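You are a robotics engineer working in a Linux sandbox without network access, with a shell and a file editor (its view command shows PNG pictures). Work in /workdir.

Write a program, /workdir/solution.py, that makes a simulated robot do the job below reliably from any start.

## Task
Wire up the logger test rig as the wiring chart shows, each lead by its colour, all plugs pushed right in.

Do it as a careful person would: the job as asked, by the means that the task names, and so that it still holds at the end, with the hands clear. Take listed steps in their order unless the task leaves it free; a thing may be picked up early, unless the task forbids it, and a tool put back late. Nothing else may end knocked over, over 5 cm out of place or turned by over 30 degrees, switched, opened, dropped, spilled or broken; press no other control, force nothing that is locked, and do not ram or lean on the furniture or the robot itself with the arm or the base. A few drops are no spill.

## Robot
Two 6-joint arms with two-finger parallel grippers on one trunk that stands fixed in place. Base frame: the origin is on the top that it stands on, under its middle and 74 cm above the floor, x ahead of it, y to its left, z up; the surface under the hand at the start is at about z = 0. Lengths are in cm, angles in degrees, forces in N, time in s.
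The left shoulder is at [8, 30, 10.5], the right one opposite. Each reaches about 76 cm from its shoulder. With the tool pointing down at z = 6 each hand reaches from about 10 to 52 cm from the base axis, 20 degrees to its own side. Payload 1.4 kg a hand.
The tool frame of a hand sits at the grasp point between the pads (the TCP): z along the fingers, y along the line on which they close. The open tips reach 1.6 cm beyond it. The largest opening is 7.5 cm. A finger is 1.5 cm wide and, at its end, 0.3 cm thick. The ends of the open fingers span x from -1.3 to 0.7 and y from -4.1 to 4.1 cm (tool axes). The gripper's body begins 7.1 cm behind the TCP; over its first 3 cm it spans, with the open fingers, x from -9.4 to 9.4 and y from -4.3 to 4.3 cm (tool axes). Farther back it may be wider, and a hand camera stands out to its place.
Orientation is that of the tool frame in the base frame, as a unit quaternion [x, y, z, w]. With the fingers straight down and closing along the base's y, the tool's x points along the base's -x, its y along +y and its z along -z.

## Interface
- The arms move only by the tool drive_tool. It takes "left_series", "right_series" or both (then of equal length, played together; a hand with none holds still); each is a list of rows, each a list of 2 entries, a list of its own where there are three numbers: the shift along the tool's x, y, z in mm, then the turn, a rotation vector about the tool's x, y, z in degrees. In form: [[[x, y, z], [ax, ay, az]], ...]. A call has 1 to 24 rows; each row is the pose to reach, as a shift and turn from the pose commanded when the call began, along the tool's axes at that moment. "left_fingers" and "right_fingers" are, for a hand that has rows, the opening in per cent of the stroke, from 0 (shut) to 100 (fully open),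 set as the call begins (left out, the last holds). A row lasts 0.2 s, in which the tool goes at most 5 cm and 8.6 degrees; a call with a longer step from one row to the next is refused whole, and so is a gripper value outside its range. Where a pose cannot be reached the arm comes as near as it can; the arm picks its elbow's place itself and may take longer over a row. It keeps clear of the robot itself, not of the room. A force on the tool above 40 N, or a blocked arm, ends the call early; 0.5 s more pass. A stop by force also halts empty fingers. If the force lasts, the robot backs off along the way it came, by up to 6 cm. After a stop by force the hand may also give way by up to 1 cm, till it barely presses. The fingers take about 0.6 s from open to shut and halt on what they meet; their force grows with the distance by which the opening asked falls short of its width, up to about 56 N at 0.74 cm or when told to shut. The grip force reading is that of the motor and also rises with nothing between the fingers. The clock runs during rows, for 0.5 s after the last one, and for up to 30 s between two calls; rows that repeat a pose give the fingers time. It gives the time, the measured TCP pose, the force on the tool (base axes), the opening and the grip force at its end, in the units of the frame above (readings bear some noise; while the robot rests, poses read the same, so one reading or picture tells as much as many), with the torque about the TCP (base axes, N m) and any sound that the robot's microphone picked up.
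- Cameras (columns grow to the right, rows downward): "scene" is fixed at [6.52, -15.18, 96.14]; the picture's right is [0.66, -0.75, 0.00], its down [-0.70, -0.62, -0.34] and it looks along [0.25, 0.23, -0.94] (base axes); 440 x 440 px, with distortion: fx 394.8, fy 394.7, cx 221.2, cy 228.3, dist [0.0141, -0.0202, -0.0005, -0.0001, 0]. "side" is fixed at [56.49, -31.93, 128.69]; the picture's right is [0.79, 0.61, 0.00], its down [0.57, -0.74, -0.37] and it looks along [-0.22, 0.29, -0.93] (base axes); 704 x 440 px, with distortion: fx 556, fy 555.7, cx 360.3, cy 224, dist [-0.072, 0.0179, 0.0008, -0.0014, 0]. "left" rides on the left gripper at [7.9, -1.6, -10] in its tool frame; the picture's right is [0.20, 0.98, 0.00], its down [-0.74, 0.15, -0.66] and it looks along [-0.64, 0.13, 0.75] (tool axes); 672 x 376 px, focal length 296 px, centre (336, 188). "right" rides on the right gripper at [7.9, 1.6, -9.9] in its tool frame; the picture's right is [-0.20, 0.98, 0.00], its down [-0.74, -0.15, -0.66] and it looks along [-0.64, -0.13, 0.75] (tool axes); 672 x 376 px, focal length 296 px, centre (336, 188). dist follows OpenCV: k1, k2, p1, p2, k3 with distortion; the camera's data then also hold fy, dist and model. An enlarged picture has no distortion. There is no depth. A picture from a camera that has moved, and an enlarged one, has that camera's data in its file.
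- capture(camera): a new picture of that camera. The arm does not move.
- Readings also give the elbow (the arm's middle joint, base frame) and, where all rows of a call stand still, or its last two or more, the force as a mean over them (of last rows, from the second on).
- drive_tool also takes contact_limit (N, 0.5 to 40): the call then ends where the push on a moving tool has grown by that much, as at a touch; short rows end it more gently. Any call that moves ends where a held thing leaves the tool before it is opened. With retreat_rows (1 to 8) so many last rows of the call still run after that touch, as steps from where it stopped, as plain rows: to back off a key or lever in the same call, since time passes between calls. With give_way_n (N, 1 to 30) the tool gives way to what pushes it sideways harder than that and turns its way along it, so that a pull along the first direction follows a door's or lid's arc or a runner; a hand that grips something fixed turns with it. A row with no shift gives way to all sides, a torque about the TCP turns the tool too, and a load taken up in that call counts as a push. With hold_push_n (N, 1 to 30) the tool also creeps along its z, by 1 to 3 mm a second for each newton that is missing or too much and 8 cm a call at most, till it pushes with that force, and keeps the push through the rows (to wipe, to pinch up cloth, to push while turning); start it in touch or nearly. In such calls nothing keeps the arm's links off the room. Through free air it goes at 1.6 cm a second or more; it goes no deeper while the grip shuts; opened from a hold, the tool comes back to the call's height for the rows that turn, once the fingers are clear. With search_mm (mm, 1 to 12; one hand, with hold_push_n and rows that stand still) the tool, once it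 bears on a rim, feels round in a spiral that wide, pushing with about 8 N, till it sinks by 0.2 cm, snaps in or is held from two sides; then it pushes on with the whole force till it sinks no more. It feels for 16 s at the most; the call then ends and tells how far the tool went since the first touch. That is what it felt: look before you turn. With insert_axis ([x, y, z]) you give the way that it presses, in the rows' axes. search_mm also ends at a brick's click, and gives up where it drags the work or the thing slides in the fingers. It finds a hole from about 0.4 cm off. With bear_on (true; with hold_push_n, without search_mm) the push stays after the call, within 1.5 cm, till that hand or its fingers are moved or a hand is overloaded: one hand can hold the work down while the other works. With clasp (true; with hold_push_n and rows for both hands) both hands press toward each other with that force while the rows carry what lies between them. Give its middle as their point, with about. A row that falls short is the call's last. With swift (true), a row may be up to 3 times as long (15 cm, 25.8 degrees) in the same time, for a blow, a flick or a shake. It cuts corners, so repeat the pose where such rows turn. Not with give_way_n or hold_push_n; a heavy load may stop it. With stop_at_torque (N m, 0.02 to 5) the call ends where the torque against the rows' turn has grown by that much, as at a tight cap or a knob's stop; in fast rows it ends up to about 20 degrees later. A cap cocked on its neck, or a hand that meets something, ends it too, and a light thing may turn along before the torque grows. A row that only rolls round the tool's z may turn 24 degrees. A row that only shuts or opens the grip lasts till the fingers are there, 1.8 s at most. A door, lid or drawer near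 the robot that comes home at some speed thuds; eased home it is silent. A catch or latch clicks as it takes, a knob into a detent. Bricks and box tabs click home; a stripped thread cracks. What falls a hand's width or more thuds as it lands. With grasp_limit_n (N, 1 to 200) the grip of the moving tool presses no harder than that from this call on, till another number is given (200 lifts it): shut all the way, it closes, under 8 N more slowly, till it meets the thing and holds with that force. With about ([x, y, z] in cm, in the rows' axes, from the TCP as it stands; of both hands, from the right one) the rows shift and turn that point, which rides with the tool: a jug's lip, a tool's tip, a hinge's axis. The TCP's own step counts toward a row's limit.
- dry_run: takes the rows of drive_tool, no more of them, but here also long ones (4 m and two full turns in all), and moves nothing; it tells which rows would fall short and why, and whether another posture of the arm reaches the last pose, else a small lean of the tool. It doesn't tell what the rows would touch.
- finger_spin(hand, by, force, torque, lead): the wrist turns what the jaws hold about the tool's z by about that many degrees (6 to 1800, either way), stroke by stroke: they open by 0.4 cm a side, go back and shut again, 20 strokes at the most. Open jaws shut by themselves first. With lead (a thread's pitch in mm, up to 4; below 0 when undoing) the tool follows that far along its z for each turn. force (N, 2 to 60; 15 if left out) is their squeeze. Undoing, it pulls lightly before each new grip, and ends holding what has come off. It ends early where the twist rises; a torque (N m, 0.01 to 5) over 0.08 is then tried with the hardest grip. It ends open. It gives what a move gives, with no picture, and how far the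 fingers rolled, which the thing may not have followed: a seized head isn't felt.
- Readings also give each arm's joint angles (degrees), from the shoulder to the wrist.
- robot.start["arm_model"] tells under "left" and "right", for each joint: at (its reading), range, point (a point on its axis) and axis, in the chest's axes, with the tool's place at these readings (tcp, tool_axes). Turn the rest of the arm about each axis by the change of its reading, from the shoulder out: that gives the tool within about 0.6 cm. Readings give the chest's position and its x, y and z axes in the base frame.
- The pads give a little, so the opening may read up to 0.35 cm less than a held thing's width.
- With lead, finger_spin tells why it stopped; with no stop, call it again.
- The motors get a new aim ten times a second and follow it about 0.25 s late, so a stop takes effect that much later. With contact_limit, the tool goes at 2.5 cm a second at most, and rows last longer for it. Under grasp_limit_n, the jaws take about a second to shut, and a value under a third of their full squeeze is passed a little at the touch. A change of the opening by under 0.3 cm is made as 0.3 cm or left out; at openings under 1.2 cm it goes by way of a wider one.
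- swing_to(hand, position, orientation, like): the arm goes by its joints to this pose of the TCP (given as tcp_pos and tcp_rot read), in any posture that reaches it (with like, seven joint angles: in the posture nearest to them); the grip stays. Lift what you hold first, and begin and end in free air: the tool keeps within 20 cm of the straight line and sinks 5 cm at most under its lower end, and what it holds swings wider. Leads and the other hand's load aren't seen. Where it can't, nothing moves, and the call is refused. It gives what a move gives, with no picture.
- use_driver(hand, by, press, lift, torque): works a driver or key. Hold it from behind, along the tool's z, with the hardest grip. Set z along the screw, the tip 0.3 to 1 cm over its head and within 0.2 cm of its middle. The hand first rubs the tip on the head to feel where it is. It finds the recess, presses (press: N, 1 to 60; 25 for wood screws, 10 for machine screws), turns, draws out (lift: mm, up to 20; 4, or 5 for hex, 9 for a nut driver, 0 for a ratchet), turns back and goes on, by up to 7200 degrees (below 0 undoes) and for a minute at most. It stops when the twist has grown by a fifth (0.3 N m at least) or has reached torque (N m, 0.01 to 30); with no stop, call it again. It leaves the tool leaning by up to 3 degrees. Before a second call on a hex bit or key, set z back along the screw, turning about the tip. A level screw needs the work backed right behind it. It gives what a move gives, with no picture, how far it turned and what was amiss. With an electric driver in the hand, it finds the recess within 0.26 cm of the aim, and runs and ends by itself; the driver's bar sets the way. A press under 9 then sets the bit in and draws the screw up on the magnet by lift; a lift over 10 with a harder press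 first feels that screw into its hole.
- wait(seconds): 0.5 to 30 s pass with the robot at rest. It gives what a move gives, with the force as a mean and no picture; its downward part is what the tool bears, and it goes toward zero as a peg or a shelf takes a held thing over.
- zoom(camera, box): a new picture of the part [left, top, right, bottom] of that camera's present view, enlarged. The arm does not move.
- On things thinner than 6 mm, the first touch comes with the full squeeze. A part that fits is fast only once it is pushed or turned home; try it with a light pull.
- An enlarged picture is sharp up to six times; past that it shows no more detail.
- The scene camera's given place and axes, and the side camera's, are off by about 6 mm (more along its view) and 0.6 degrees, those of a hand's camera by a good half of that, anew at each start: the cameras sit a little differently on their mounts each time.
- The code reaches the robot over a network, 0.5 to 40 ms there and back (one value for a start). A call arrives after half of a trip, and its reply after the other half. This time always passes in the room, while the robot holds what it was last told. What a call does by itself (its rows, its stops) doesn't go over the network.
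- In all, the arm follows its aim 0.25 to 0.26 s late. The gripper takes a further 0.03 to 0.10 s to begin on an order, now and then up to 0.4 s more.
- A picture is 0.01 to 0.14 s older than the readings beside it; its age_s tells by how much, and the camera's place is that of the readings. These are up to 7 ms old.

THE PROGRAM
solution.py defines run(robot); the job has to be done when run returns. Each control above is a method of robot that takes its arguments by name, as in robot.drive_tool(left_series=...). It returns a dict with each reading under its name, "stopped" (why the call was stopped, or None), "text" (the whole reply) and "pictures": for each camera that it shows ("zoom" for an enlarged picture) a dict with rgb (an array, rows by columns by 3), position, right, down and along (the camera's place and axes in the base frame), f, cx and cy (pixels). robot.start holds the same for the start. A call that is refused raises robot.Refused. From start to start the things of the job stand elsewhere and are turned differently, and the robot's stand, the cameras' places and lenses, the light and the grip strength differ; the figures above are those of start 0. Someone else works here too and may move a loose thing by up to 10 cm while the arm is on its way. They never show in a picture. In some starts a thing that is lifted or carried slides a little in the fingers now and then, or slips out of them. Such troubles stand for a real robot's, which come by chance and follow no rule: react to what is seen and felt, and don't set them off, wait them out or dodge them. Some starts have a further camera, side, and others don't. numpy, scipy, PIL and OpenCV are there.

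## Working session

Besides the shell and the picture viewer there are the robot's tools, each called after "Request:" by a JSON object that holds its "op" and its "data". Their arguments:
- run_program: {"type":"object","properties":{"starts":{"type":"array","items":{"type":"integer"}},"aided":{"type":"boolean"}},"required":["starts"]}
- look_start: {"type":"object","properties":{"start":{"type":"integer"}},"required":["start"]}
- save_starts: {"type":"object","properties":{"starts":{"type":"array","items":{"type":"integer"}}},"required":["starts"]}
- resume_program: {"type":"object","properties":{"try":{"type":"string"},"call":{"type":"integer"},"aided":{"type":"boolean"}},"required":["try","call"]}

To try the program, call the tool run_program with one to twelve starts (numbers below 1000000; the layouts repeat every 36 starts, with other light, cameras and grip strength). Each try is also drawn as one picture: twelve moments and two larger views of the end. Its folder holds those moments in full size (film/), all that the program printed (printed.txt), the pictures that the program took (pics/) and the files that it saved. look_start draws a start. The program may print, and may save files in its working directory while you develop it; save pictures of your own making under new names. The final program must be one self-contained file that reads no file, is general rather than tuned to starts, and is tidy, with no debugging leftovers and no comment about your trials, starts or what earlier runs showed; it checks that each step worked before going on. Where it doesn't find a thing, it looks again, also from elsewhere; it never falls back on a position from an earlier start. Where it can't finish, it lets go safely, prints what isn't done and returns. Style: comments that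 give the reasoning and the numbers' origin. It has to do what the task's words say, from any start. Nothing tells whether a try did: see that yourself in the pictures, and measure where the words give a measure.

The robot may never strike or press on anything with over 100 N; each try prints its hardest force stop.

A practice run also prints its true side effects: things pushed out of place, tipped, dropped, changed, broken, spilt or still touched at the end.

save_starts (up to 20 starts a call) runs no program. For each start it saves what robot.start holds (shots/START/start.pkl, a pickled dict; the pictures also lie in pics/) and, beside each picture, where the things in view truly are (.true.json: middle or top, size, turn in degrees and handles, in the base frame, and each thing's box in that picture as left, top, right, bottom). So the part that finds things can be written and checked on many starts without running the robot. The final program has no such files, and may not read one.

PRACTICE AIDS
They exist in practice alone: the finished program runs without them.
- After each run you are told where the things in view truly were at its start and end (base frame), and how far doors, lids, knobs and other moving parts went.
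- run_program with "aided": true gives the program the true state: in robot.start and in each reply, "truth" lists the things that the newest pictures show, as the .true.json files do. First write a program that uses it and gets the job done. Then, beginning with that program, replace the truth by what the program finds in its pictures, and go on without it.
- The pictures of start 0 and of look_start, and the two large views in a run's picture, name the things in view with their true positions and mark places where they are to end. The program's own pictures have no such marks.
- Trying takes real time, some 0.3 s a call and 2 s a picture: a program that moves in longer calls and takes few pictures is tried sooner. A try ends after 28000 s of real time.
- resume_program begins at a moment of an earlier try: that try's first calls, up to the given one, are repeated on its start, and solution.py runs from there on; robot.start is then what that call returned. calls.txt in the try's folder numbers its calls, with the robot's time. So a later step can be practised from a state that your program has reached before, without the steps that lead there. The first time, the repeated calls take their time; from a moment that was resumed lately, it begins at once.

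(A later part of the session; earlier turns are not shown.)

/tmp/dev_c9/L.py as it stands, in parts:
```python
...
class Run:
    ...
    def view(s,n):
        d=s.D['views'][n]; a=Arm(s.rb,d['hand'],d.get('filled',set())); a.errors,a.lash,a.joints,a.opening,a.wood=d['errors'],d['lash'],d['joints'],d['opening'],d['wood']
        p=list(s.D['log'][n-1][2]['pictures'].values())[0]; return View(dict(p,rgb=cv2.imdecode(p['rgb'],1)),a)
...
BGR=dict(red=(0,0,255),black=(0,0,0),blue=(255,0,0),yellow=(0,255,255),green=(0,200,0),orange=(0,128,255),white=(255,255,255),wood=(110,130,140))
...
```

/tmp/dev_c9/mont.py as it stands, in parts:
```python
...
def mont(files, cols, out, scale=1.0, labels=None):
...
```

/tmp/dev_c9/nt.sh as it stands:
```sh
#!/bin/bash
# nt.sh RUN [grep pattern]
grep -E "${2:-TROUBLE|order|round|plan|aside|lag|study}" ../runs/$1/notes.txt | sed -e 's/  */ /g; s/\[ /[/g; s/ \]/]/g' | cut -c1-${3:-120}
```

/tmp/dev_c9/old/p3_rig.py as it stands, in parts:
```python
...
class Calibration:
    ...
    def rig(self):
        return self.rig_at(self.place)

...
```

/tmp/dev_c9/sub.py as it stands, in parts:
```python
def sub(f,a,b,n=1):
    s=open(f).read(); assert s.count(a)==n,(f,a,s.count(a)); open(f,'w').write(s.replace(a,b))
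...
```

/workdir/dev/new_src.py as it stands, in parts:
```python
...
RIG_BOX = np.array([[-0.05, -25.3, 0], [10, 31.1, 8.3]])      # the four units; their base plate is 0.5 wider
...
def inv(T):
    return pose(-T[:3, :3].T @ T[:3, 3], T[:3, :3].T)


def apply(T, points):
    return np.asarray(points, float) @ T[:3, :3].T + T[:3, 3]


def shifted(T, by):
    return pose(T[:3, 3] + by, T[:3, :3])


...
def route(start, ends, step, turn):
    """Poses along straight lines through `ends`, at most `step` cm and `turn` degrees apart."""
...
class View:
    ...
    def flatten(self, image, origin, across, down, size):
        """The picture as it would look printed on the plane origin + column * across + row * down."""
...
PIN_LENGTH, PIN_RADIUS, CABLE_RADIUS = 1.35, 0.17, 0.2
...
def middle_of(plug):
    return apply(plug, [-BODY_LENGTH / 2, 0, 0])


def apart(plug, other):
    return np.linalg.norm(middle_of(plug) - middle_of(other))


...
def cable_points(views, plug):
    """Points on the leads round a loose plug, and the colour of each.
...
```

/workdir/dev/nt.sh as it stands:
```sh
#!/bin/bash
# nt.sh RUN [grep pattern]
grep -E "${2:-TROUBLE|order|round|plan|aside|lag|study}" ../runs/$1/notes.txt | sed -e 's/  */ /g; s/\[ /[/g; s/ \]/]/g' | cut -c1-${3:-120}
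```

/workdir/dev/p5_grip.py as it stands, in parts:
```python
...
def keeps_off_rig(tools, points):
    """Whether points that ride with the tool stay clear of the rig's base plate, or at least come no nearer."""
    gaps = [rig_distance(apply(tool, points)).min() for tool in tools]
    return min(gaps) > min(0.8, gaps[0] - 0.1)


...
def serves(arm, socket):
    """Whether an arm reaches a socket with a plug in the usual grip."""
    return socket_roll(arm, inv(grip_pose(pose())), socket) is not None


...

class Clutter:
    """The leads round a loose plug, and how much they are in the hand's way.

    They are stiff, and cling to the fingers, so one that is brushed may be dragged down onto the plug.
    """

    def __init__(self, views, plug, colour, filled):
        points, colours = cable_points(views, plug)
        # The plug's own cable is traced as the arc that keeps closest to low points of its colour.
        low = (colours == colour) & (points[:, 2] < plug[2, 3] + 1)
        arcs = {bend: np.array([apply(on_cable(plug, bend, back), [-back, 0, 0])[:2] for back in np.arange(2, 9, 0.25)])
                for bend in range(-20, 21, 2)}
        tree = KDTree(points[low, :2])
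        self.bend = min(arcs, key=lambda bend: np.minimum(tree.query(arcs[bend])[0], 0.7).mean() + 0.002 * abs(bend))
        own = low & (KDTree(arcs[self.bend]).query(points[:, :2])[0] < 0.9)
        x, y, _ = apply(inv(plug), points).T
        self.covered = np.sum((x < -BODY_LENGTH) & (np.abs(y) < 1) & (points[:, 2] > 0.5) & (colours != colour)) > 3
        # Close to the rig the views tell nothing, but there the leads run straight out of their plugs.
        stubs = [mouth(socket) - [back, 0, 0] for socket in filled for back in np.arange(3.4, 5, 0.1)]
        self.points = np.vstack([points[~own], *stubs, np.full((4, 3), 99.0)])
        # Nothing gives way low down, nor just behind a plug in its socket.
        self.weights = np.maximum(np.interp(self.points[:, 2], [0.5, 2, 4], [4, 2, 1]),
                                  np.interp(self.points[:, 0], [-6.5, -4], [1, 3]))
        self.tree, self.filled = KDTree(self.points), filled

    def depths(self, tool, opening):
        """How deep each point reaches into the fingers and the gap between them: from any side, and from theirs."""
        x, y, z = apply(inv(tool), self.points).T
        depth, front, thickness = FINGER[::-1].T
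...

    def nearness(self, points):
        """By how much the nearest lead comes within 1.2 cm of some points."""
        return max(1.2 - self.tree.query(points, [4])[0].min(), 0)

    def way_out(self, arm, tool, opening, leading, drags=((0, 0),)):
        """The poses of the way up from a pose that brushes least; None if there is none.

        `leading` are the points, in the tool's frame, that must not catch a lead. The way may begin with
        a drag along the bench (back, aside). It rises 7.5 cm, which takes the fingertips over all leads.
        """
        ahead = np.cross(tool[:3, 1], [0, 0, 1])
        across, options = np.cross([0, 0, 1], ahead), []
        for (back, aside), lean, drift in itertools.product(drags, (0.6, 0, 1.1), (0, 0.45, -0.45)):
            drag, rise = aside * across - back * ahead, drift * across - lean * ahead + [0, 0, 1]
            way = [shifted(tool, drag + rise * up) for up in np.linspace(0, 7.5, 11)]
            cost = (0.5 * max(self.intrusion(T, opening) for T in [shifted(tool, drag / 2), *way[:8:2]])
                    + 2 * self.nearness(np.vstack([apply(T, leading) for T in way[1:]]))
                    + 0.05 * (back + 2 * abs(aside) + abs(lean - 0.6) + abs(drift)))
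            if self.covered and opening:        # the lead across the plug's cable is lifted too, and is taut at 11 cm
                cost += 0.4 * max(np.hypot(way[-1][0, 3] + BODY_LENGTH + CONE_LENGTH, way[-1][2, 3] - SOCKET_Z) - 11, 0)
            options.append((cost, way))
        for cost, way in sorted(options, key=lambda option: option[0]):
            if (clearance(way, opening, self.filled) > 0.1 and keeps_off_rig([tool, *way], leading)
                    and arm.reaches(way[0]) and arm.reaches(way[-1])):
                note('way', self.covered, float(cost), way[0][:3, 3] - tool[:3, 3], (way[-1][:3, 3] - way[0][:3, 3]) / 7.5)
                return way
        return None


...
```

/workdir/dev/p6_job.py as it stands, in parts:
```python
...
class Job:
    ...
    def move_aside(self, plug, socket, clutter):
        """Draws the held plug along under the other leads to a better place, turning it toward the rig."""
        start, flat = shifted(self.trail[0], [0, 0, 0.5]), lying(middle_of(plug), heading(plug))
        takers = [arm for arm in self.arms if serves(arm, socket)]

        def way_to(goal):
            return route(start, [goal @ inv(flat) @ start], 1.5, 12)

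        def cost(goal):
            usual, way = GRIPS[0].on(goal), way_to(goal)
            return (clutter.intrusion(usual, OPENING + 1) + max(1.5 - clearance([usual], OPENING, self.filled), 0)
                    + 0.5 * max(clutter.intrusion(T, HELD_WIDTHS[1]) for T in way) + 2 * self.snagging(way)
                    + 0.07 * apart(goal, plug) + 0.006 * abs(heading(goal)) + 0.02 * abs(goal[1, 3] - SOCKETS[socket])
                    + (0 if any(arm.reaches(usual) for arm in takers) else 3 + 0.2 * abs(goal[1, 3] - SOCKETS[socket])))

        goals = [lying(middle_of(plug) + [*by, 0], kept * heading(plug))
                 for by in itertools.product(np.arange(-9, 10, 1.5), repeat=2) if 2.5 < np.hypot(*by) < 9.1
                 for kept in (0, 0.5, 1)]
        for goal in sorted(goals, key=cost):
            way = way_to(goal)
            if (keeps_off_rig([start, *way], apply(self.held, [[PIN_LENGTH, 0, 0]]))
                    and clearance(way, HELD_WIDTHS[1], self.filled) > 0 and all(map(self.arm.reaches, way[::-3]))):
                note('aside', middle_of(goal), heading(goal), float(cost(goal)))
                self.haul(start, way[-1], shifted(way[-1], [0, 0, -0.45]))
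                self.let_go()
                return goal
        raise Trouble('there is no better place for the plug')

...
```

```bash
cd /workdir/dev; for s in 321 105 69; do echo == $s; ./nt.sh 052_start$s "order|plan|study|aside" 130 | head -42 | grep -v -E "red|blue|black|yellow" ; done; cat > t_sp4.py <<'E'
# top-down strip of the right end in the rig's frame: RUN lo hi count
import sys
from L import *
R=Run(sys.argv[1]); lo,hi,k=map(int,sys.argv[2:5]); ok=[]
def tile(v):
    s=9; return v.flatten(v.rgb[...,::-1].copy(),np.array([4,-12,0.]),np.array([0,-1/s,0]),np.array([-1/s,0,0]),(29*s,26*s))
for n in R.calls:
    q=R.D['views'][n]
    if not lo<=n<=hi or q['hand']!='right' or 'zoom' in R.D['log'][n-1][2]['pictures']: continue
    L=apply(inv(q['T']),[[-5,-30,0.]]); u=L[:,:2]/L[:,2:]*296+[336,188]
    if (L[:,2]>1).all() and (u>0).all() and (u<[672,376]).all(): ok.append(n)
ok=[ok[i] for i in sorted(set(np.linspace(0,len(ok)-1,k).astype(int)))]
mont([tile(R.view(n)) for n in ok],6,'v/a.png',1,ok)
E
python3 t_sp4.py 052_start105 0 500 24
```

```text
== 321
46 study green [-11.26 -20.91 0.6] -13.61 0.01 0.91 1.00
46 plan RECEIVER RX right plugging [35. 1.8 0. 0. 2.6] 0 cost 0.00 0.00
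100 study white [-13.71 -13.85 0.6] -13.47 0.02 0.86 1.00
100 plan RECEIVER PPS right plugging [42. 1.8 0. 16. 2.05] 2 cost 2.03 2.68
159 study white [-11.54 -9.56 0.57] 55.08 0.02 0.87 1.00
159 plan LOGGER PPS right plugging [35. 1.8 0. 0. 2.6] -2 cost 0.00 0.00
212 study orange [-9.4 -6.08 0.61] -2.15 0.02 0.93 1.00
212 plan RECEIVER TX right plugging [35. 1.8 0. 0. 2.6] 0 cost 0.00 0.00
265 study green [-4.87 -32.79 0.63] -37.56 0.01 0.93 1.00
265 plan LOGGER TX right cable [35. 4. 0. -12. 2.05] 0 cost 1.70 4.19
273 aside [-4.87 -28.29 0.6] 0.00 0.81
295 study green [-4.3 -28.22 0.58] -15.62 0.02 0.91 1.00
295 plan LOGGER TX right plugging [42. 2.1 0. 0. 2.6] 0 cost 0.20 2.46
353 study orange [-8.8 -2.5 0.59] 46.19 0.01 0.91 1.00
353 plan LOGGER RX right plugging [35. 1.8 0. -8. 2.6] 0 cost 0.10 0.12
403 plan SUPPLY GND left plugging [35. 1.8 0. 0. 2.6] 0 cost 0.00 0.00
462 plan LOGGER GND left plugging [35. 1.8 0. 0. 2.6] 0 cost 0.00 0.00
515 plan SENSOR SCL left plugging [35. 1.8 0. 0. 2.6] 0 cost 0.01 0.01
571 plan LOGGER SCL right plugging [35. 1.8 0. 0. 2.6] 0 cost 0.00 0.00
643 plan SENSOR SDA left plugging [35. 1.8 0. -8. 2.6] 0 cost 0.29 0.35
695 plan LOGGER SDA left plugging [35. 1.8 0. 8. 2.6] 0 cost 0.10 0.33
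754 plan SUPPLY PWR left plugging [35. 1.8 0. 0. 2.6] 0 cost 0.00 0.00
807 plan LOGGER PWR left plugging [35. 1.8 0. 8. 2.05] 0 cost 0.35 0.70
== 105
46 study green [-11.26 -20.91 0.64] -13.57 0.01 0.93 1.00
46 plan RECEIVER RX right plugging [35. 1.8 0. 0. 2.6] 0 cost 0.00 0.00
100 study white [-13.72 -13.85 0.61] -13.48 0.02 0.89 1.00
100 plan RECEIVER PPS right plugging [42. 2.1 0. 16. 2.05] 0 cost 1.88 2.56
156 study white [-10.99 -9.01 0.64] 52.70 0.02 0.87 1.00
156 plan LOGGER PPS right plugging [35. 1.8 0. 0. 2.6] 0 cost 0.00 0.00
204 study orange [-9.4 -6.08 0.61] -2.10 0.02 0.94 1.00
204 plan RECEIVER TX right plugging [35. 1.8 0. 0. 2.6] 0 cost 0.00 0.00
259 study green [-4.73 -33.09 0.58] -36.70 0.02 0.87 1.00
259 plan LOGGER TX right cable [35. 4. 0. -12. 2.05] 0 cost 1.70 4.30
268 aside [-4.73 -28.59 0.6] 0.00 0.82
290 study green [-4.39 -28.5 0.58] -17.81 0.01 0.89 1.00
290 plan LOGGER TX right plugging [42. 2.1 15. 0. 3.12] 0 cost 1.49 4.24
346 study orange [-8.78 -2.48 0.58] 46.38 0.02 0.91 1.00
346 plan LOGGER RX right plugging [35. 1.8 0. 0. 2.6] 0 cost 0.09 0.09
407 plan SUPPLY GND left plugging [35. 1.8 0. 0. 2.6] 0 cost 0.00 0.00
463 plan LOGGER GND left plugging [35. 1.8 0. 0. 2.6] 0 cost 0.00 0.00
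515 plan SENSOR SCL left plugging [35. 1.8 0. 0. 2.6] 0 cost 0.08 0.08
567 plan LOGGER SCL right plugging [35. 1.8 0. 0. 2.6] 0 cost 0.00 0.00
623 plan SENSOR SDA left plugging [35. 1.8 0. 0. 2.6] 0 cost 0.00 0.00
677 plan LOGGER SDA left plugging [35. 1.8 0. 0. 2.6] 0 cost 0.00 0.00
735 plan SUPPLY PWR left plugging [35. 1.8 0. 0. 2.6] 0 cost 0.00 0.00
789 plan LOGGER PWR left plugging [42. 2.1 0. 16. 2.05] 0 cost 2.42 2.56
== 69
46 study green [-11.25 -20.93 0.57] -13.92 0.02 0.93 1.00
46 plan RECEIVER RX right plugging [35. 1.8 0. 0. 2.6] 0 cost 0.00 0.00
108 study white [-13.72 -13.85 0.62] -13.59 0.03 0.84 1.00
108 plan RECEIVER PPS right plugging [42. 2.1 0. 16. 2.05] 2 cost 2.05 2.71
160 study white [-11.11 -9.07 0.58] 53.66 0.03 0.87 1.00
160 plan LOGGER PPS right plugging [35. 1.8 0. 0. 2.6] 0 cost 0.00 0.00
212 study orange [-9.39 -6.08 0.59] -2.04 0.02 0.94 1.00
212 plan RECEIVER TX right plugging [35. 1.8 0. 0. 2.6] 0 cost 0.00 0.00
267 study green [-4.53 -32.99 0.56] -36.32 0.02 0.88 1.00
267 plan LOGGER TX right cable [35. 4. 0. -12. 2.05] 0 cost 1.70 4.55
278 aside [-4.53 -28.49 0.6] 0.00 0.82
300 study green [-4.35 -28.61 0.55] -16.73 0.01 0.88 1.00
300 plan LOGGER TX right plugging [42. 2.1 15. 0. 3.12] 0 cost 0.71 4.11
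361 study orange [-8.78 -2.47 0.57] 46.81 0.02 0.91 1.00
361 plan LOGGER RX right plugging [35. 1.8 0. 0. 2.6] 0 cost 0.06 0.06
411 plan SUPPLY GND left plugging [35. 1.8 0. 0. 2.6] 0 cost 0.00 0.00
467 plan LOGGER GND left plugging [35. 1.8 0. 0. 2.6] 0 cost 0.00 0.00
521 plan SENSOR SCL left plugging [35. 1.8 0. 0. 2.6] 0 cost 0.00 0.00
576 plan LOGGER SCL right plugging [35. 1.8 0. 0. 2.6] 0 cost 0.00 0.00
629 plan SENSOR SDA left plugging [35. 1.8 0. 0. 2.6] 0 cost 0.00 0.00
683 plan LOGGER SDA left plugging [35. 1.8 0. 0. 2.6] 0 cost 0.00 0.00
744 plan SUPPLY PWR left plugging [35. 1.8 0. 0. 2.6] 0 cost 0.00 0.00
795 plan LOGGER PWR left plugging [35. 1.8 0. 16. 2.6] 0 cost 0.72 1.11
```

View /workdir/dev/v/a.png

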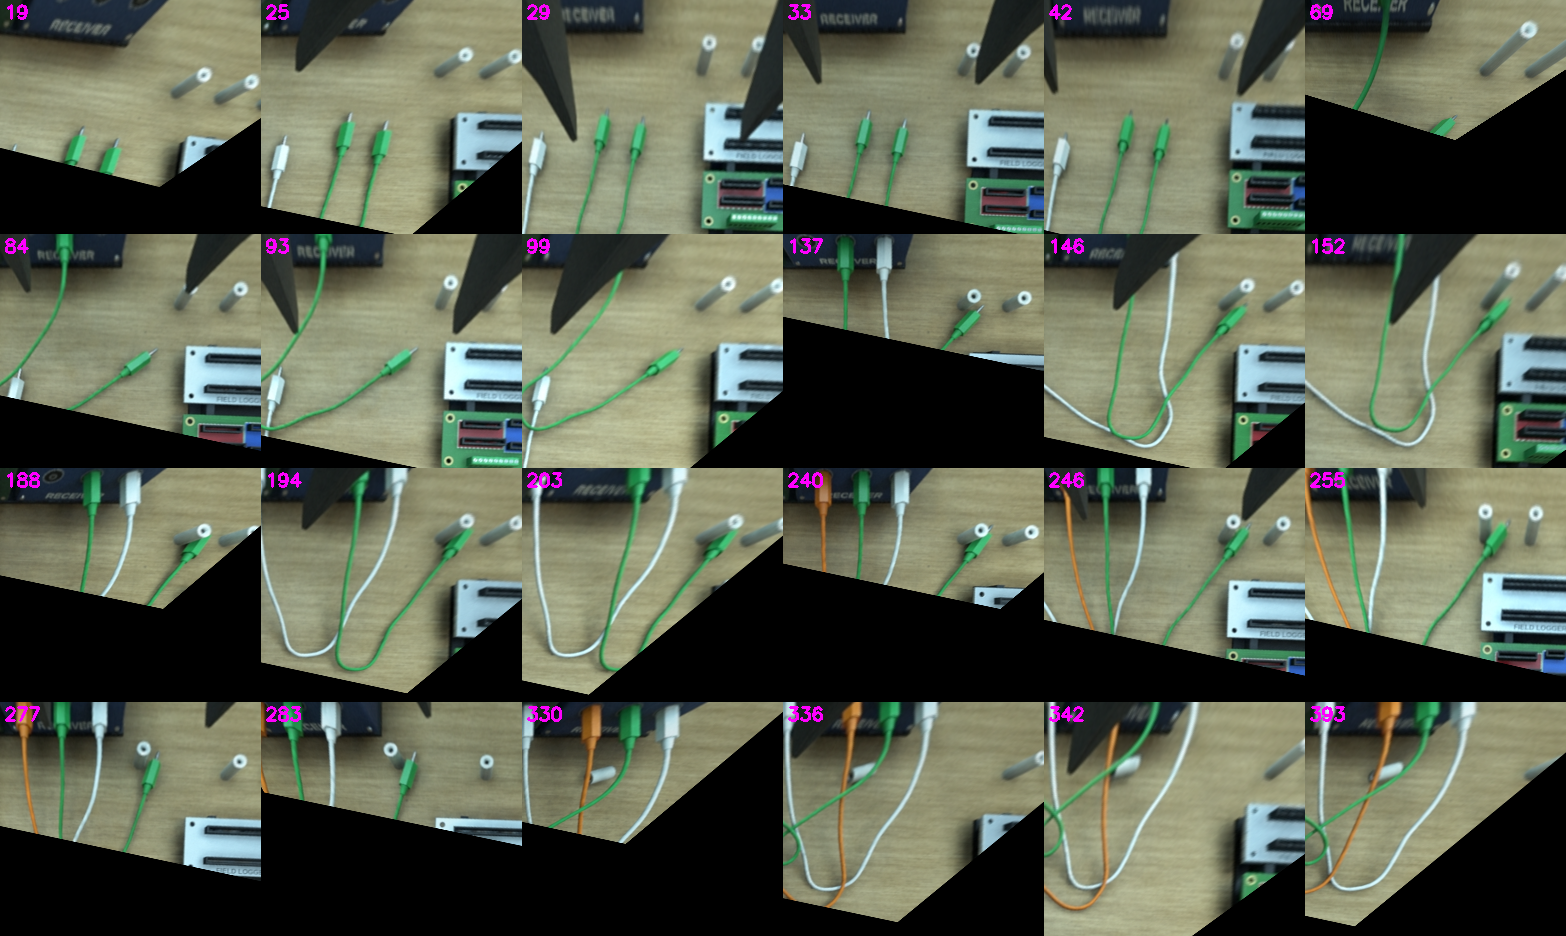

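```bash
cd /workdir/dev; grep -n "note(" p*.py | cut -c1-200; ls t_*.py | tr '\n' ' '; cat mk.sh fin.sh sub.py
```

```text
p2_arm.py:219:        note('MISS', float(max(misses)), float(misses[-1]), poses[int(np.argmax(misses))][:3, 3]) if max(misses) > 1 else 0
p5_grip.py:210:                note('way', self.covered, float(cost), way[0][:3, 3] - tool[:3, 3], (way[-1][:3, 3] - way[0][:3, 3]) / 7.5)
p6_job.py:108:        note('places', {c: [np.round(p[:2, 3]).tolist() for p in v] for c, v in self.places.items()})
p6_job.py:130:            note('find', colour, [(round(float(m), 2), np.round(p[:2, 3], 1).tolist()) for m, p in distinct(sightings)[:4]])
p6_job.py:150:        note('study', colour, middle_of(plug), heading(plug), float(plug[2, 0]), edges, cable, view=views, plug=plug)
p6_job.py:184:                        note('plan', socket, arm.name, grip.kind, np.array(grip[2:]), clutter.bend, 'cost', float(cost(grip)), float(cost(GRIPS[0])))
p6_job.py:201:        note('perch', edges, colour_share(view, colour, plug), difference(seen, plug), view=view, plug=seen)
p6_job.py:215:        note('closed', arm.opening, (arm.reply['stopped'] or '')[30:50], difference(arm.tool, tool)[:3], np.array(arm.strain))
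p6_job.py:227:            note('lag', float(lag), T[:3, 3]) if lag > 0.7 else 0
p6_job.py:273:                note('aside', middle_of(goal), heading(goal), float(cost(goal)))
p6_job.py:292:        note('grip', edges, difference(plug, tool @ self.held), view=view, plug=plug)
p6_job.py:323:        note('room', clearance([tool_for(self.held, in_socket(socket), roll)], arm.opening), roll)
p6_job.py:333:            note('high', all(map(arm.reaches, high)))
p6_job.py:355:            note('tap', socket, np.array([depth, left, up]), np.array(arm.strain))
p6_job.py:359:                note('in', depth, np.array(aside))
p6_job.py:377:            note('push', steps, self.tip(socket), self.arm.heard, self.arm.reply['stopped'] or '')
p6_job.py:405:            note('pull', most, float(depth), self.arm.heard, self.arm.opening)
p6_job.py:421:            note('slid', self.strays, socket, shift) if self.strays else 0
p6_job.py:438:            note('inspect', socket, float(plug[0, 3] + PIN_LENGTH), edges, share, view=view, plug=plug)
p6_job.py:492:        note('untangle', socket, x, share)
p6_job.py:500:            note('knotted')
p6_job.py:566:            note('TROUBLE', subject, trouble)
p6_job.py:597:            note('round', len(self.home))
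t_2nd.py t_618.py t_b.py t_blk.py t_c.py t_cal.py t_chart.py t_cl.py t_col.py t_dims.py t_dims2.py t_dry.py t_dry2.py t_dry3.py t_enc.py t_f.py t_f2.py t_far.py t_fd.py t_fric.py t_fs.py t_g.py t_geo.py t_h.py t_hi.py t_ik.py t_ins.py t_ins2.py t_k.py t_lp.py t_m.py t_ns.py t_oor.py t_ord.py t_ord2.py t_p.py t_part.py t_push.py t_q.py t_r.py t_res.py t_res2.py t_rim.py t_rim2.py t_sink.py t_slip.py t_sp.py t_sp2.py t_sp3.py t_sp4.py t_str.py t_top.py t_way.py t_x.py #!/bin/bash
cd /workdir/dev; ./build.sh p1_base.py p2_arm.py p3_rig.py p4_see.py p5_grip.py p6_job.py rec.py; python3 -m pyflakes ../solution.py 2>/dev/null; python3 -c "import ast;ast.parse(open('/workdir/solution.py').read())"
#!/bin/bash
# the final file: no recorder, no note() lines
cd /workdir/dev; cat p1_base.py p2_arm.py p3_rig.py p4_see.py p5_grip.py p6_job.py | grep -vE '^\s*note\(' > ${1:-../solution.py}
python3 lint.py ${1:-../solution.py}
def sub(f,a,b,n=1):
    s=open(f).read(); assert s.count(a)==n,(f,a,s.count(a)); open(f,'w').write(s.replace(a,b))
def between(f,a,b,new):
    s=open(f).read(); i=s.index(a); j=s.index(b,i); open(f,'w').write(s[:i]+new+s[j:])
```

```bash
cd /workdir/dev; nproc; cat > t_st.py <<'E'
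# caches cable_points for every study: RUNS... -> st_cache.pkl
import sys,glob,pickle,re
from L import *
from multiprocessing import Pool
def work(d):
    name=d.split('/')[-1]; R=Run(name); out=[]; S={}
    for n,tag,T,p in R.notes:
        if tag=='study': S.setdefault(p.tobytes(),[p,[]])[1].append(n)
    lines=[l.split() for l in open(d+'/notes.txt') if ' study ' in l]
    for (p,ns),l in zip(S.values(),lines):
        views=[R.view(n-1) for n in ns]
        for v,n in zip(views,ns):
            z=R.view(n); T=[t for m,tag,t,_ in R.notes if m==n and tag=='study'][0]; v.T=T@inv(z.read)@v.read
        pts,cols=cable_points(views,p)
        out.append(dict(run=name,call=int(l[0]),colour=l[2],plug=p,ns=ns,points=pts.astype(np.float32),colours=cols,filled=views[0].filled,Ts=[v.T for v in views]))
    return out
if __name__=='__main__':
    ds=sum((sorted(glob.glob(f'../runs/{r}_start*')) for r in sys.argv[1:]),[])
    with Pool(4) as P: out=sum(P.map(work,ds),[])
    pickle.dump(out,open('st_cache.pkl','wb')); print(len(out))
E
time OMP_NUM_THREADS=1 python3 t_st.py 045 046 050 052
```

```text
2
639
real	1m53.809s
user	3m31.254s
sys	0m6.693s
```

```bash
cd /workdir/dev; cat > t_st2.py <<'E'
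import pickle,sys
from L import *
S=pickle.load(open('st_cache.pkl','rb'))
def standing(points,top=2.3):
    low=points[points[:,2]<top]
    cols,n=np.unique(np.round(low[:,:2],2),axis=0,return_counts=True)
    return cols[n>=int(top/0.2)-0]
for top in (1.9,2.3,2.7):
    fp=0;tp=0;L=[]
    for s in S:
        c=standing(s['points'],top); m=middle_of(s['plug'])[:2]
        inner=c[(c[:,1]>-28)]; near=inner[np.linalg.norm(inner-m,axis=1)<6]
        fp+=len(near)>0; tp+=(c[:,1]<=-28).any()
        if len(near): L.append(len(near))
    print(top,'studies with false standing within 6 cm',fp,'of',len(S),'sizes',np.percentile(L,[50,90,100]) if L else '', 'true',tp)
T=[];N=[]
for s in S:
    m=middle_of(s['plug'])
    if m[1]>-27: continue
    im=np.full((198,198,3),(110,130,140),np.uint8); P=s['points']; o=np.argsort(P[:,2])
    f=lambda p:(int(99-9*(p[1]-m[1])),int(99-9*(p[0]-m[0])))
    for p,c in zip(P[o],s['colours'][o]): cv2.circle(im,f(p),1,BGR[c],-1)
    for p in standing(P,1.9): cv2.circle(im,f(p),1,(255,0,255),-1)
    cv2.line(im,f(apply(s['plug'],[-2.5,0,0])),f(apply(s['plug'],[1.3,0,0])),(255,255,0),3)
    T.append(im); N.append(s['run'].split('start')[1]+':%d'%s['call'])
print(len(T)); mont(T[:40],8,'v/a.png',1,N[:40])
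E
python3 t_st2.py
```

```text
1.9 studies with false standing within 6 cm 365 of 639 sizes [ 40.  67. 111.] true 65
2.3 studies with false standing within 6 cm 340 of 639 sizes [16. 31. 53.] true 64
2.7 studies with false standing within 6 cm 170 of 639 sizes [ 4. 11. 34.] true 57
35
```

View /workdir/dev/v/a.png

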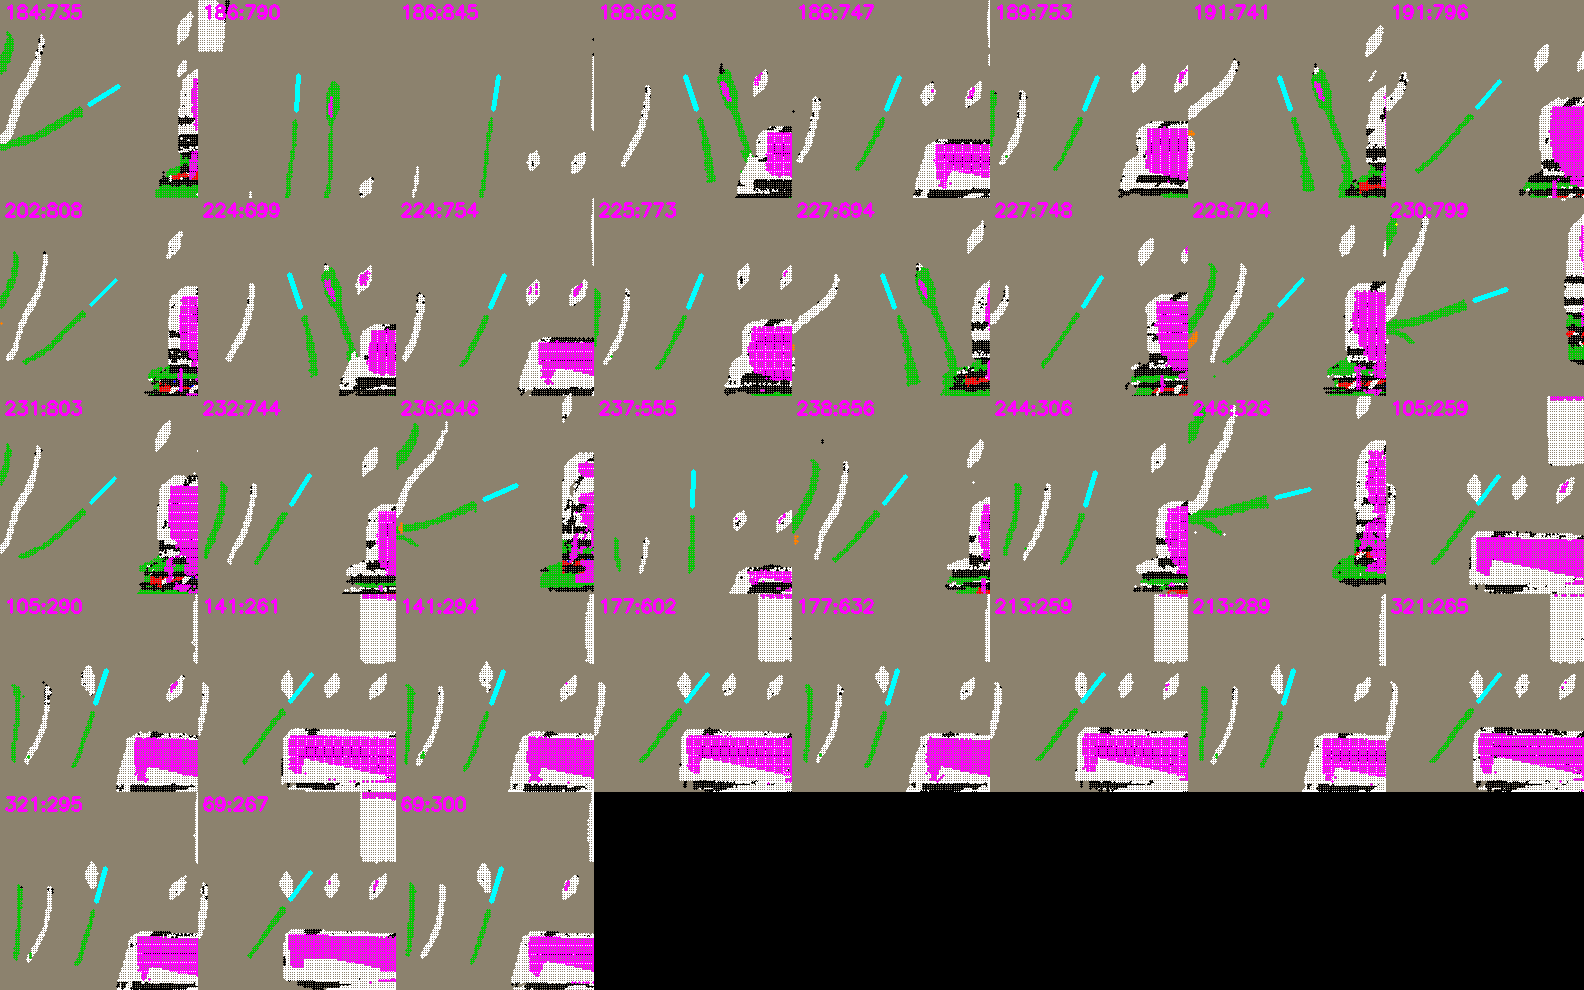

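```bash
cd /workdir/dev; cat sw.sh mkr.sh; for s in 321 105 213 69; do grep -E "^(25|26|27|28|29|30)[0-9] (way|closed|lag|perch)" ../runs/052_start$s/notes.txt | sed 's/  */ /g' | cut -c1-110; echo; done
```

```text
#!/bin/bash
# sw.sh RUN N MORE 'code': replays N calls with that run's own program, then goes on with the present one
cd /workdir/dev; cat p1_base.py p2_arm.py p3_rig.py p4_see.py p5_grip.py p6_job.py > new_src.py
cp ../runs/$1/solution.py ../solution.py
printf '\nRUN,N,MORE,CODE="%s",%s,%s,"""%s"""\n' "$1" "$2" "$3" "${4:-pass}" >> ../solution.py; cat switch.py >> ../solution.py
#!/bin/bash
# mkr.sh RUN N MORE 'hook code'
cd /workdir/dev; ./mk.sh; printf '\n_run2=run\nRUN,N,MORE="%s",%s,%s\ndef hook():\n    %s\n' "$1" "$2" "$3" "${4:-pass}" >> ../solution.py; cat replay.py >> ../solution.py
265 way False 0.00 [0. 0. 0.] [-0.47 0.36 1. ]
269 perch 0.96 1.00 [ 0.04 0.08 -0.01 0.41 -0.19 0.49]
273 closed 0.14 [ 0.27 0.07 -0.32] 0
295 way False 0.02 [0. 0. 0.] [-0.7 -0.27 1. ]
299 perch 0.94 1.00 [-0.06 0.01 0.03 0.75 0.24 0.25]
302 closed 1.22 [ 0.02 -0.04 -0.09] 0
302 way False 0.15 [-0.4 -1.44 0. ] [-0.58 0.16 1. ]

259 way False 0.00 [0. 0. 0.] [-0.47 0.35 1. ]
263 perch 0.95 1.00 [0.05 0.08 0.03 0.25 0.23 0.79]
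268 closed 0.15 [ 0.25 -0.01 -0.37] 0
290 way False 0.51 [0. 0. 0.] [-0.62 -0.42 1. ]
294 perch 0.95 1.00 [-0.04 -0.02 0.01 0.24 0.24 0.19]
297 closed 1.23 [ 0.07 -0.13 -0.02] 0
297 way False 0.10 [-1.5 0.07 0. ] [-0.62 -0.42 1. ]

259 way False 0.00 [0. 0. 0.] [-0.47 0.36 1. ]
263 perch 0.96 1.00 [-0.02 0.07 0.02 0.22 -0.1 0.63]
267 closed 0.48 [ 0.26 0.04 -0.35] 0
289 way False 0.44 [0. 0. 0.] [-0.62 -0.43 1. ]
293 perch 0.94 1.00 [-0.06 -0.01 0.07 0.19 0.28 -0.05]
296 closed 1.25 [-0. 0.07 -0.09] 0
296 way False 0.10 [-1.5 0.06 0. ] [-0.62 -0.43 1. ]

267 way False 0.00 [0. 0. 0.] [-0.47 0.35 1. ]
271 perch 0.96 0.93 [-0.02 0.1 0.03 0.54 0.18 0.94]
278 closed 0.17 [ 0.26 0.06 -0.35] 0
300 way False 0.35 [0. 0. 0.] [-0.61 -0.43 1. ]
304 perch 0.94 1.00 [-0. -0.04 0.05 0.12 0.21 0.02]
309 closed 1.08 [ 0.2 -0.03 0.45] 0
309 way False 0.08 [-1.5 0.05 0. ] [-0.6 0.02 1. ]
```

```bash
cd /workdir/dev; mkdir -p old/c14; ls old/c14; python3 - <<'E'
from sub import *
f='p5_grip.py'
sub(f,'''class Clutter:
    """The leads round''','''def nearness(tree, points):
    """By how much the points in a tree come within 1.2 cm of some others. Three stray points do not count."""
    return max(1.2 - tree.query(points, [4])[0].min(), 0)


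class Clutter:
    """The leads round''')
sub(f,'''        self.tree, self.filled = KDTree(self.points), filled
''','''        self.tree, self.filled = KDTree(self.points), filled
        # Beyond the rig's ends stand things that are no part of the job, such as spacers that tip at a touch.
        beyond = (points[:, 1] < RIG_BOX[0, 1]) | (points[:, 1] > RIG_BOX[1, 1])
        self.bystanders = KDTree(points[beyond & (colours != colour)])
''')
sub(f,'''    def nearness(self, points):
        """By how much the nearest lead comes within 1.2 cm of some points."""
        return max(1.2 - self.tree.query(points, [4])[0].min(), 0)
''','''    def sweeping(self, tools, points):
        """The cost of points that ride with the tool coming near things beside the rig. It outweighs any lead."""
        return 6 * nearness(self.bystanders, np.vstack([apply(T, points) for T in tools]))
''')
sub(f,'''                    + 2 * self.nearness(np.vstack([apply(T, leading) for T in way[1:]]))
''','''                    + 2 * nearness(self.tree, np.vstack([apply(T, leading) for T in way[1:]]))
                    + self.sweeping([shifted(tool, drag / 2), *way[:4]], leading)
''')
f='p6_job.py'
sub(f,'''        takers = [arm for arm in self.arms if serves(arm, socket)]

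        def way_to(goal):
            return route(start, [goal @ inv(flat) @ start], 1.5, 12)
''','''        takers = [arm for arm in self.arms if serves(arm, socket)]
        axis = apply(self.held, np.outer(np.arange(PIN_LENGTH, -4, -0.7), [1, 0, 0]))       # from the pin's tip back

        def way_to(goal):
            return route(start, [goal @ inv(flat) @ start], 1.5, 12)
''')
sub(f,'''                    + 0.07 * apart(goal, plug)''','''                    + clutter.sweeping(route(start, way[-1:], 0.7, 6), axis)
                    + 0.07 * apart(goal, plug)''')
sub(f,"keeps_off_rig([start, *way], apply(self.held, [[PIN_LENGTH, 0, 0]]))","keeps_off_rig([start, *way], axis[:1])")
E
python3 - <<'E'
from scipy.spatial import KDTree
import numpy as np, scipy
print(scipy.__version__, KDTree(np.zeros((0,3))).query(np.ones((2,3)),[4]), KDTree(np.zeros((2,3))).query(np.ones((2,3)),[4]))
E
./sw.sh 052_start105 250 110; cat switch.py | head -40
```

```text
p1_base.py
p2_arm.py
p3_rig.py
p4_see.py
p5_grip.py
p6_job.py
1.16.1 (array([[inf],
       [inf]]), array([[0],
       [0]])) (array([[inf],
       [inf]]), array([[2],
       [2]]))
class _Switch(BaseException): pass
_old=_run
def _run(robot):
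    import gc
    try: _old(robot)
    except _Switch as e:
        robot.log[N:]=[]
        job=[o for o in gc.get_objects() if type(o).__name__=='Job'][0]
        exec(open('/workdir/dev/new_src.py').read(),globals()); globals()['_vinit']=View.__init__; View.__init__=_v
        job.__class__=Job; job.mishaps=(Trouble,robot.Refused); job.failures=collections.Counter(); job.pushes=collections.Counter(); job.strays=0
        for k in('snags','doubted'): job.__dict__.setdefault(k,[])
        job.tried=[(s,p,Grip(*g)) for s,p,g in job.tried]
        for a in job.arms:
            a.__class__=Arm; a.limits[2,0]=18; c=a.calibration; c.__class__=Calibration; a.__dict__.setdefault('margin',0); a.asked=a.opening
            if not hasattr(c,'count'): c.count=len(c.sightings); c.prior=Arm.USUAL,np.diag(Arm.SPREAD**-2.0); c.fit(c.sightings,(.15,))
        note('SWITCH'); exec(CODE); job.survey=lambda:None; globals()['Job']=lambda r:job; run(robot)
_run2=run
def run(robot):
    import pickle
    D=pickle.load(open('/workdir/runs/%s/log.pkl'%RUN,'rb'))
    class Fake:
        start,Refused,n,switched=D['start'],robot.Refused,0,False
        def __getattr__(s,name):
            def call(**kw):
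                if Fake.n==N and not Fake.switched: Fake.switched=True; raise _Switch()
                Fake.n+=1
                if Fake.n>N:
                    if Fake.n>N+MORE: raise SystemError('enough')
                    return getattr(robot,name)(**kw)
                nm,k,r=D['log'][Fake.n-1]
                assert nm==name,('mismatch',Fake.n,nm,name)
                if isinstance(r,str): raise robot.Refused(r)
                return dict(r,pictures={c:dict(p,rgb=cv2.imdecode(p['rgb'],1)) for c,p in r['pictures'].items()})
            return call
    _run2(Fake())
```

Request:
{"op": "resume_program", "data": {"try": "052_start105", "call": 250, "aided": true}}

```text
start 105: the program ran to its end; ended at 445 s after 110 calls; force stops 0; side effects: orange patch lead a is still touched; picture: runs/053_start105/film.png
truly, at the start (base frame, cm): red patch lead middle [19.8, 18.1, 0.5]; red patch plug middle [29.8, 20.1, 0.6], turned 105.0 degrees; red patch plug middle [29.7, 16.6, 0.6], turned 77.0 degrees; black patch lead middle [20.9, 0.6, 0.3]; black patch plug middle [31.4, 1.2, 0.6], turned -98.0 degrees; black patch plug middle [30.9, -2.8, 0.6], turned -98.0 degrees; blue patch lead middle [21.8, 25.3, 0.3]; blue patch plug middle [32.1, 27.6, 0.6], turned -89.0 degrees; blue patch plug middle [32.2, 23.6, 0.6], turned -89.0 degrees; yellow patch lead middle [24.2, 8.0, 0.3]; yellow patch plug middle [34.3, 10.4, 0.6], turned -90.0 degrees; yellow patch plug middle [34.7, 6.4, 0.6], turned -88.0 degrees; green patch lead middle [19.4, -26.3, 0.3]; green patch plug middle [29.9, -26.3, 0.6], turned -101.0 degrees; green patch plug middle [29.2, -30.3, 0.6], turned -101.0 degrees; orange patch lead middle [21.0, -9.4, 0.3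]
truly, at the end (base frame, cm): red patch lead middle [19.8, 18.1, 0.5]; red patch plug middle [29.8, 20.1, 0.6], turned 105.0 degrees; red patch plug middle [29.7, 16.6, 0.6], turned 77.0 degrees; black patch lead middle [20.9, 0.6, 0.3]; black patch plug middle [31.4, 1.2, 0.6], turned -98.0 degrees; black patch plug middle [30.9, -2.8, 0.6], turned -98.0 degrees; blue patch lead middle [21.8, 25.3, 0.3]; blue patch plug middle [32.1, 27.6, 0.6], turned -89.0 degrees; blue patch plug middle [32.2, 23.6, 0.6], turned -89.0 degrees; yellow patch lead middle [24.2, 8.0, 0.3]; yellow patch plug middle [34.3, 10.4, 0.6], turned -90.0 degrees; yellow patch plug middle [34.7, 6.4, 0.6], turned -88.0 degrees; green patch lead middle [31.5, -16.6, 3.3]; green patch plug middle [39.8, -24.4, 4.6], turned -88.0 degrees; green patch plug middle [39.2, -8.4, 4.6], turned -88.0 degrees; orange patch lead middle [27.5, -18.9, 1.4]
 File "solution.py", line 2043, in _run
    note('SWITCH'); exec(CODE); job.survey=lambda:None; globals()['Job']=lambda r:job; run(robot)
                                                                                       ~~~^^^^^^^
  File "<string>", line 1991, in run
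  File "<string>", line 1979, in run
  File "<string>", line 1974, in wire
  File "<string>", line 1950, in attempt
  File "<string>", line 1945, in advance
  File "<string>", line 1921, in place_plug
  File "<string>", line 1704, in carry
  File "<string>", line 1610, in haul
  File "<string>", line 415, in move
  File "<string>", line 409, in follow
  File "<string>", line 380, in play
  File "solution.py", line 2002, in call
    r = getattr(s._r, name)(**kw)
  File "solution.py", line 2055, in call
    if Fake.n>N+MORE: raise SystemError('enough')
                      ^^^^^^^^^^^^^^^^^^^^^^^^^^^
SystemError: enough
```

```bash
cd /workdir/dev; grep -E "^(2[5-9][0-9]|3[0-9][0-9]) (way|closed|lag|perch|plan|study|aside|TROUBLE)" ../runs/053_start105/notes.txt | sed 's/  */ /g' | cut -c1-110; python3 t_sp4.py 053_start105 250 360 12
```

```text
265 study green [ -4.73 -33.08 0.62] -36.67 0.01 0.92 1.00
265 way False 0.00 [0. 0. 0.] [-0.47 0.35 1. ]
265 plan LOGGER TX right cable [ 35. 4. 0. -12. 2.05] 0 cost 1.70 4.27
269 perch 0.98 1.00 [ 0.04 0.1 0.01 0.26 -0.09 0.78]
273 closed 0.15 [ 0.25 0.04 -0.35] 0
273 aside [-10.73 -28.58 0.6 ] -36.67 4.18
296 study green [ -9.67 -29.29 0.54] -48.82 0.02 0.84 1.00
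296 way False 0.00 [0. 0. 0.] [-0.4 0.45 1. ]
296 plan LOGGER TX right plugging [35. 1.8 0. 0. 2.6] 0 cost 0.00 0.00
300 perch 0.93 1.00 [0.12 0.06 0.08 0.2 0.51 1. ]
303 closed 1.23 [-0.04 -0.04 -0.02] 0
303 way False 0.00 [0. 0. 0.] [-0.4 0.45 1. ]
353 study orange [-8.75 -2.46 0.58] 47.43 0.02 0.92 1.00
353 way True 0.00 [0. 0. 0.] [-0.4 -0.44 1. ]
353 plan LOGGER RX right plugging [35. 1.8 0. -8. 2.6] 2 cost 0.10 0.29
357 perch 0.98 1.00 [-0.06 -0.08 0.01 -0.46 0.06 -0.67]
360 closed 1.18 [ 0.01 -0.02 -0.02] 0
360 way True 0.00 [0. 0. 0.] [-0.4 -0.44 1. ]
```

View /workdir/dev/v/a.png

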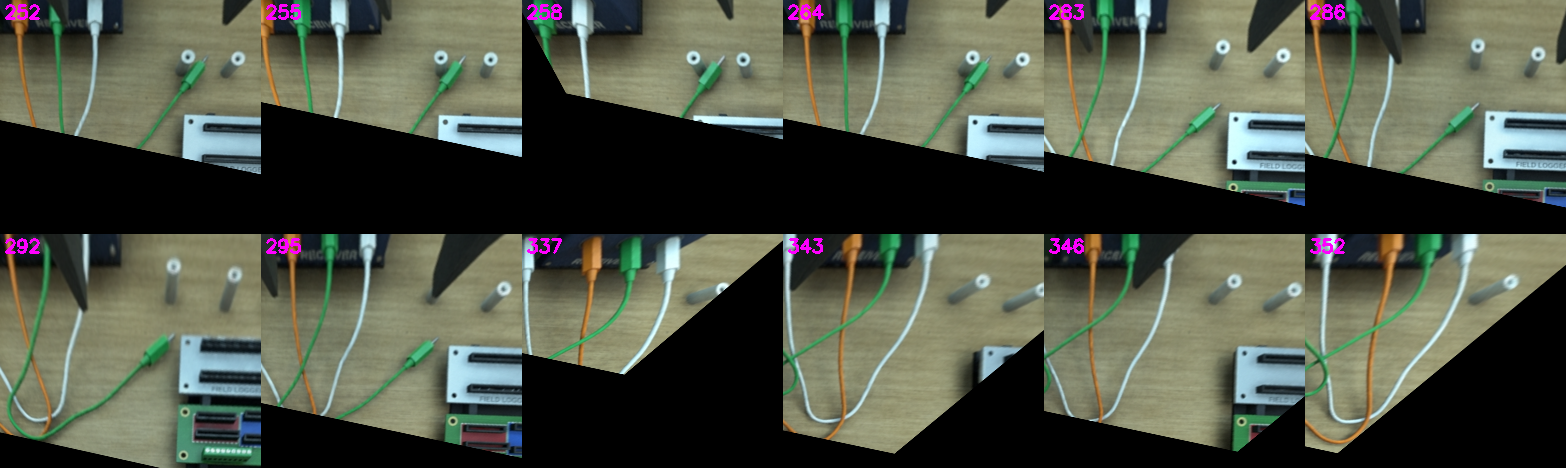

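```bash
cd /workdir/dev; ./fin.sh /tmp/f.py; ./mk.sh
```

```text
1975 lines
```

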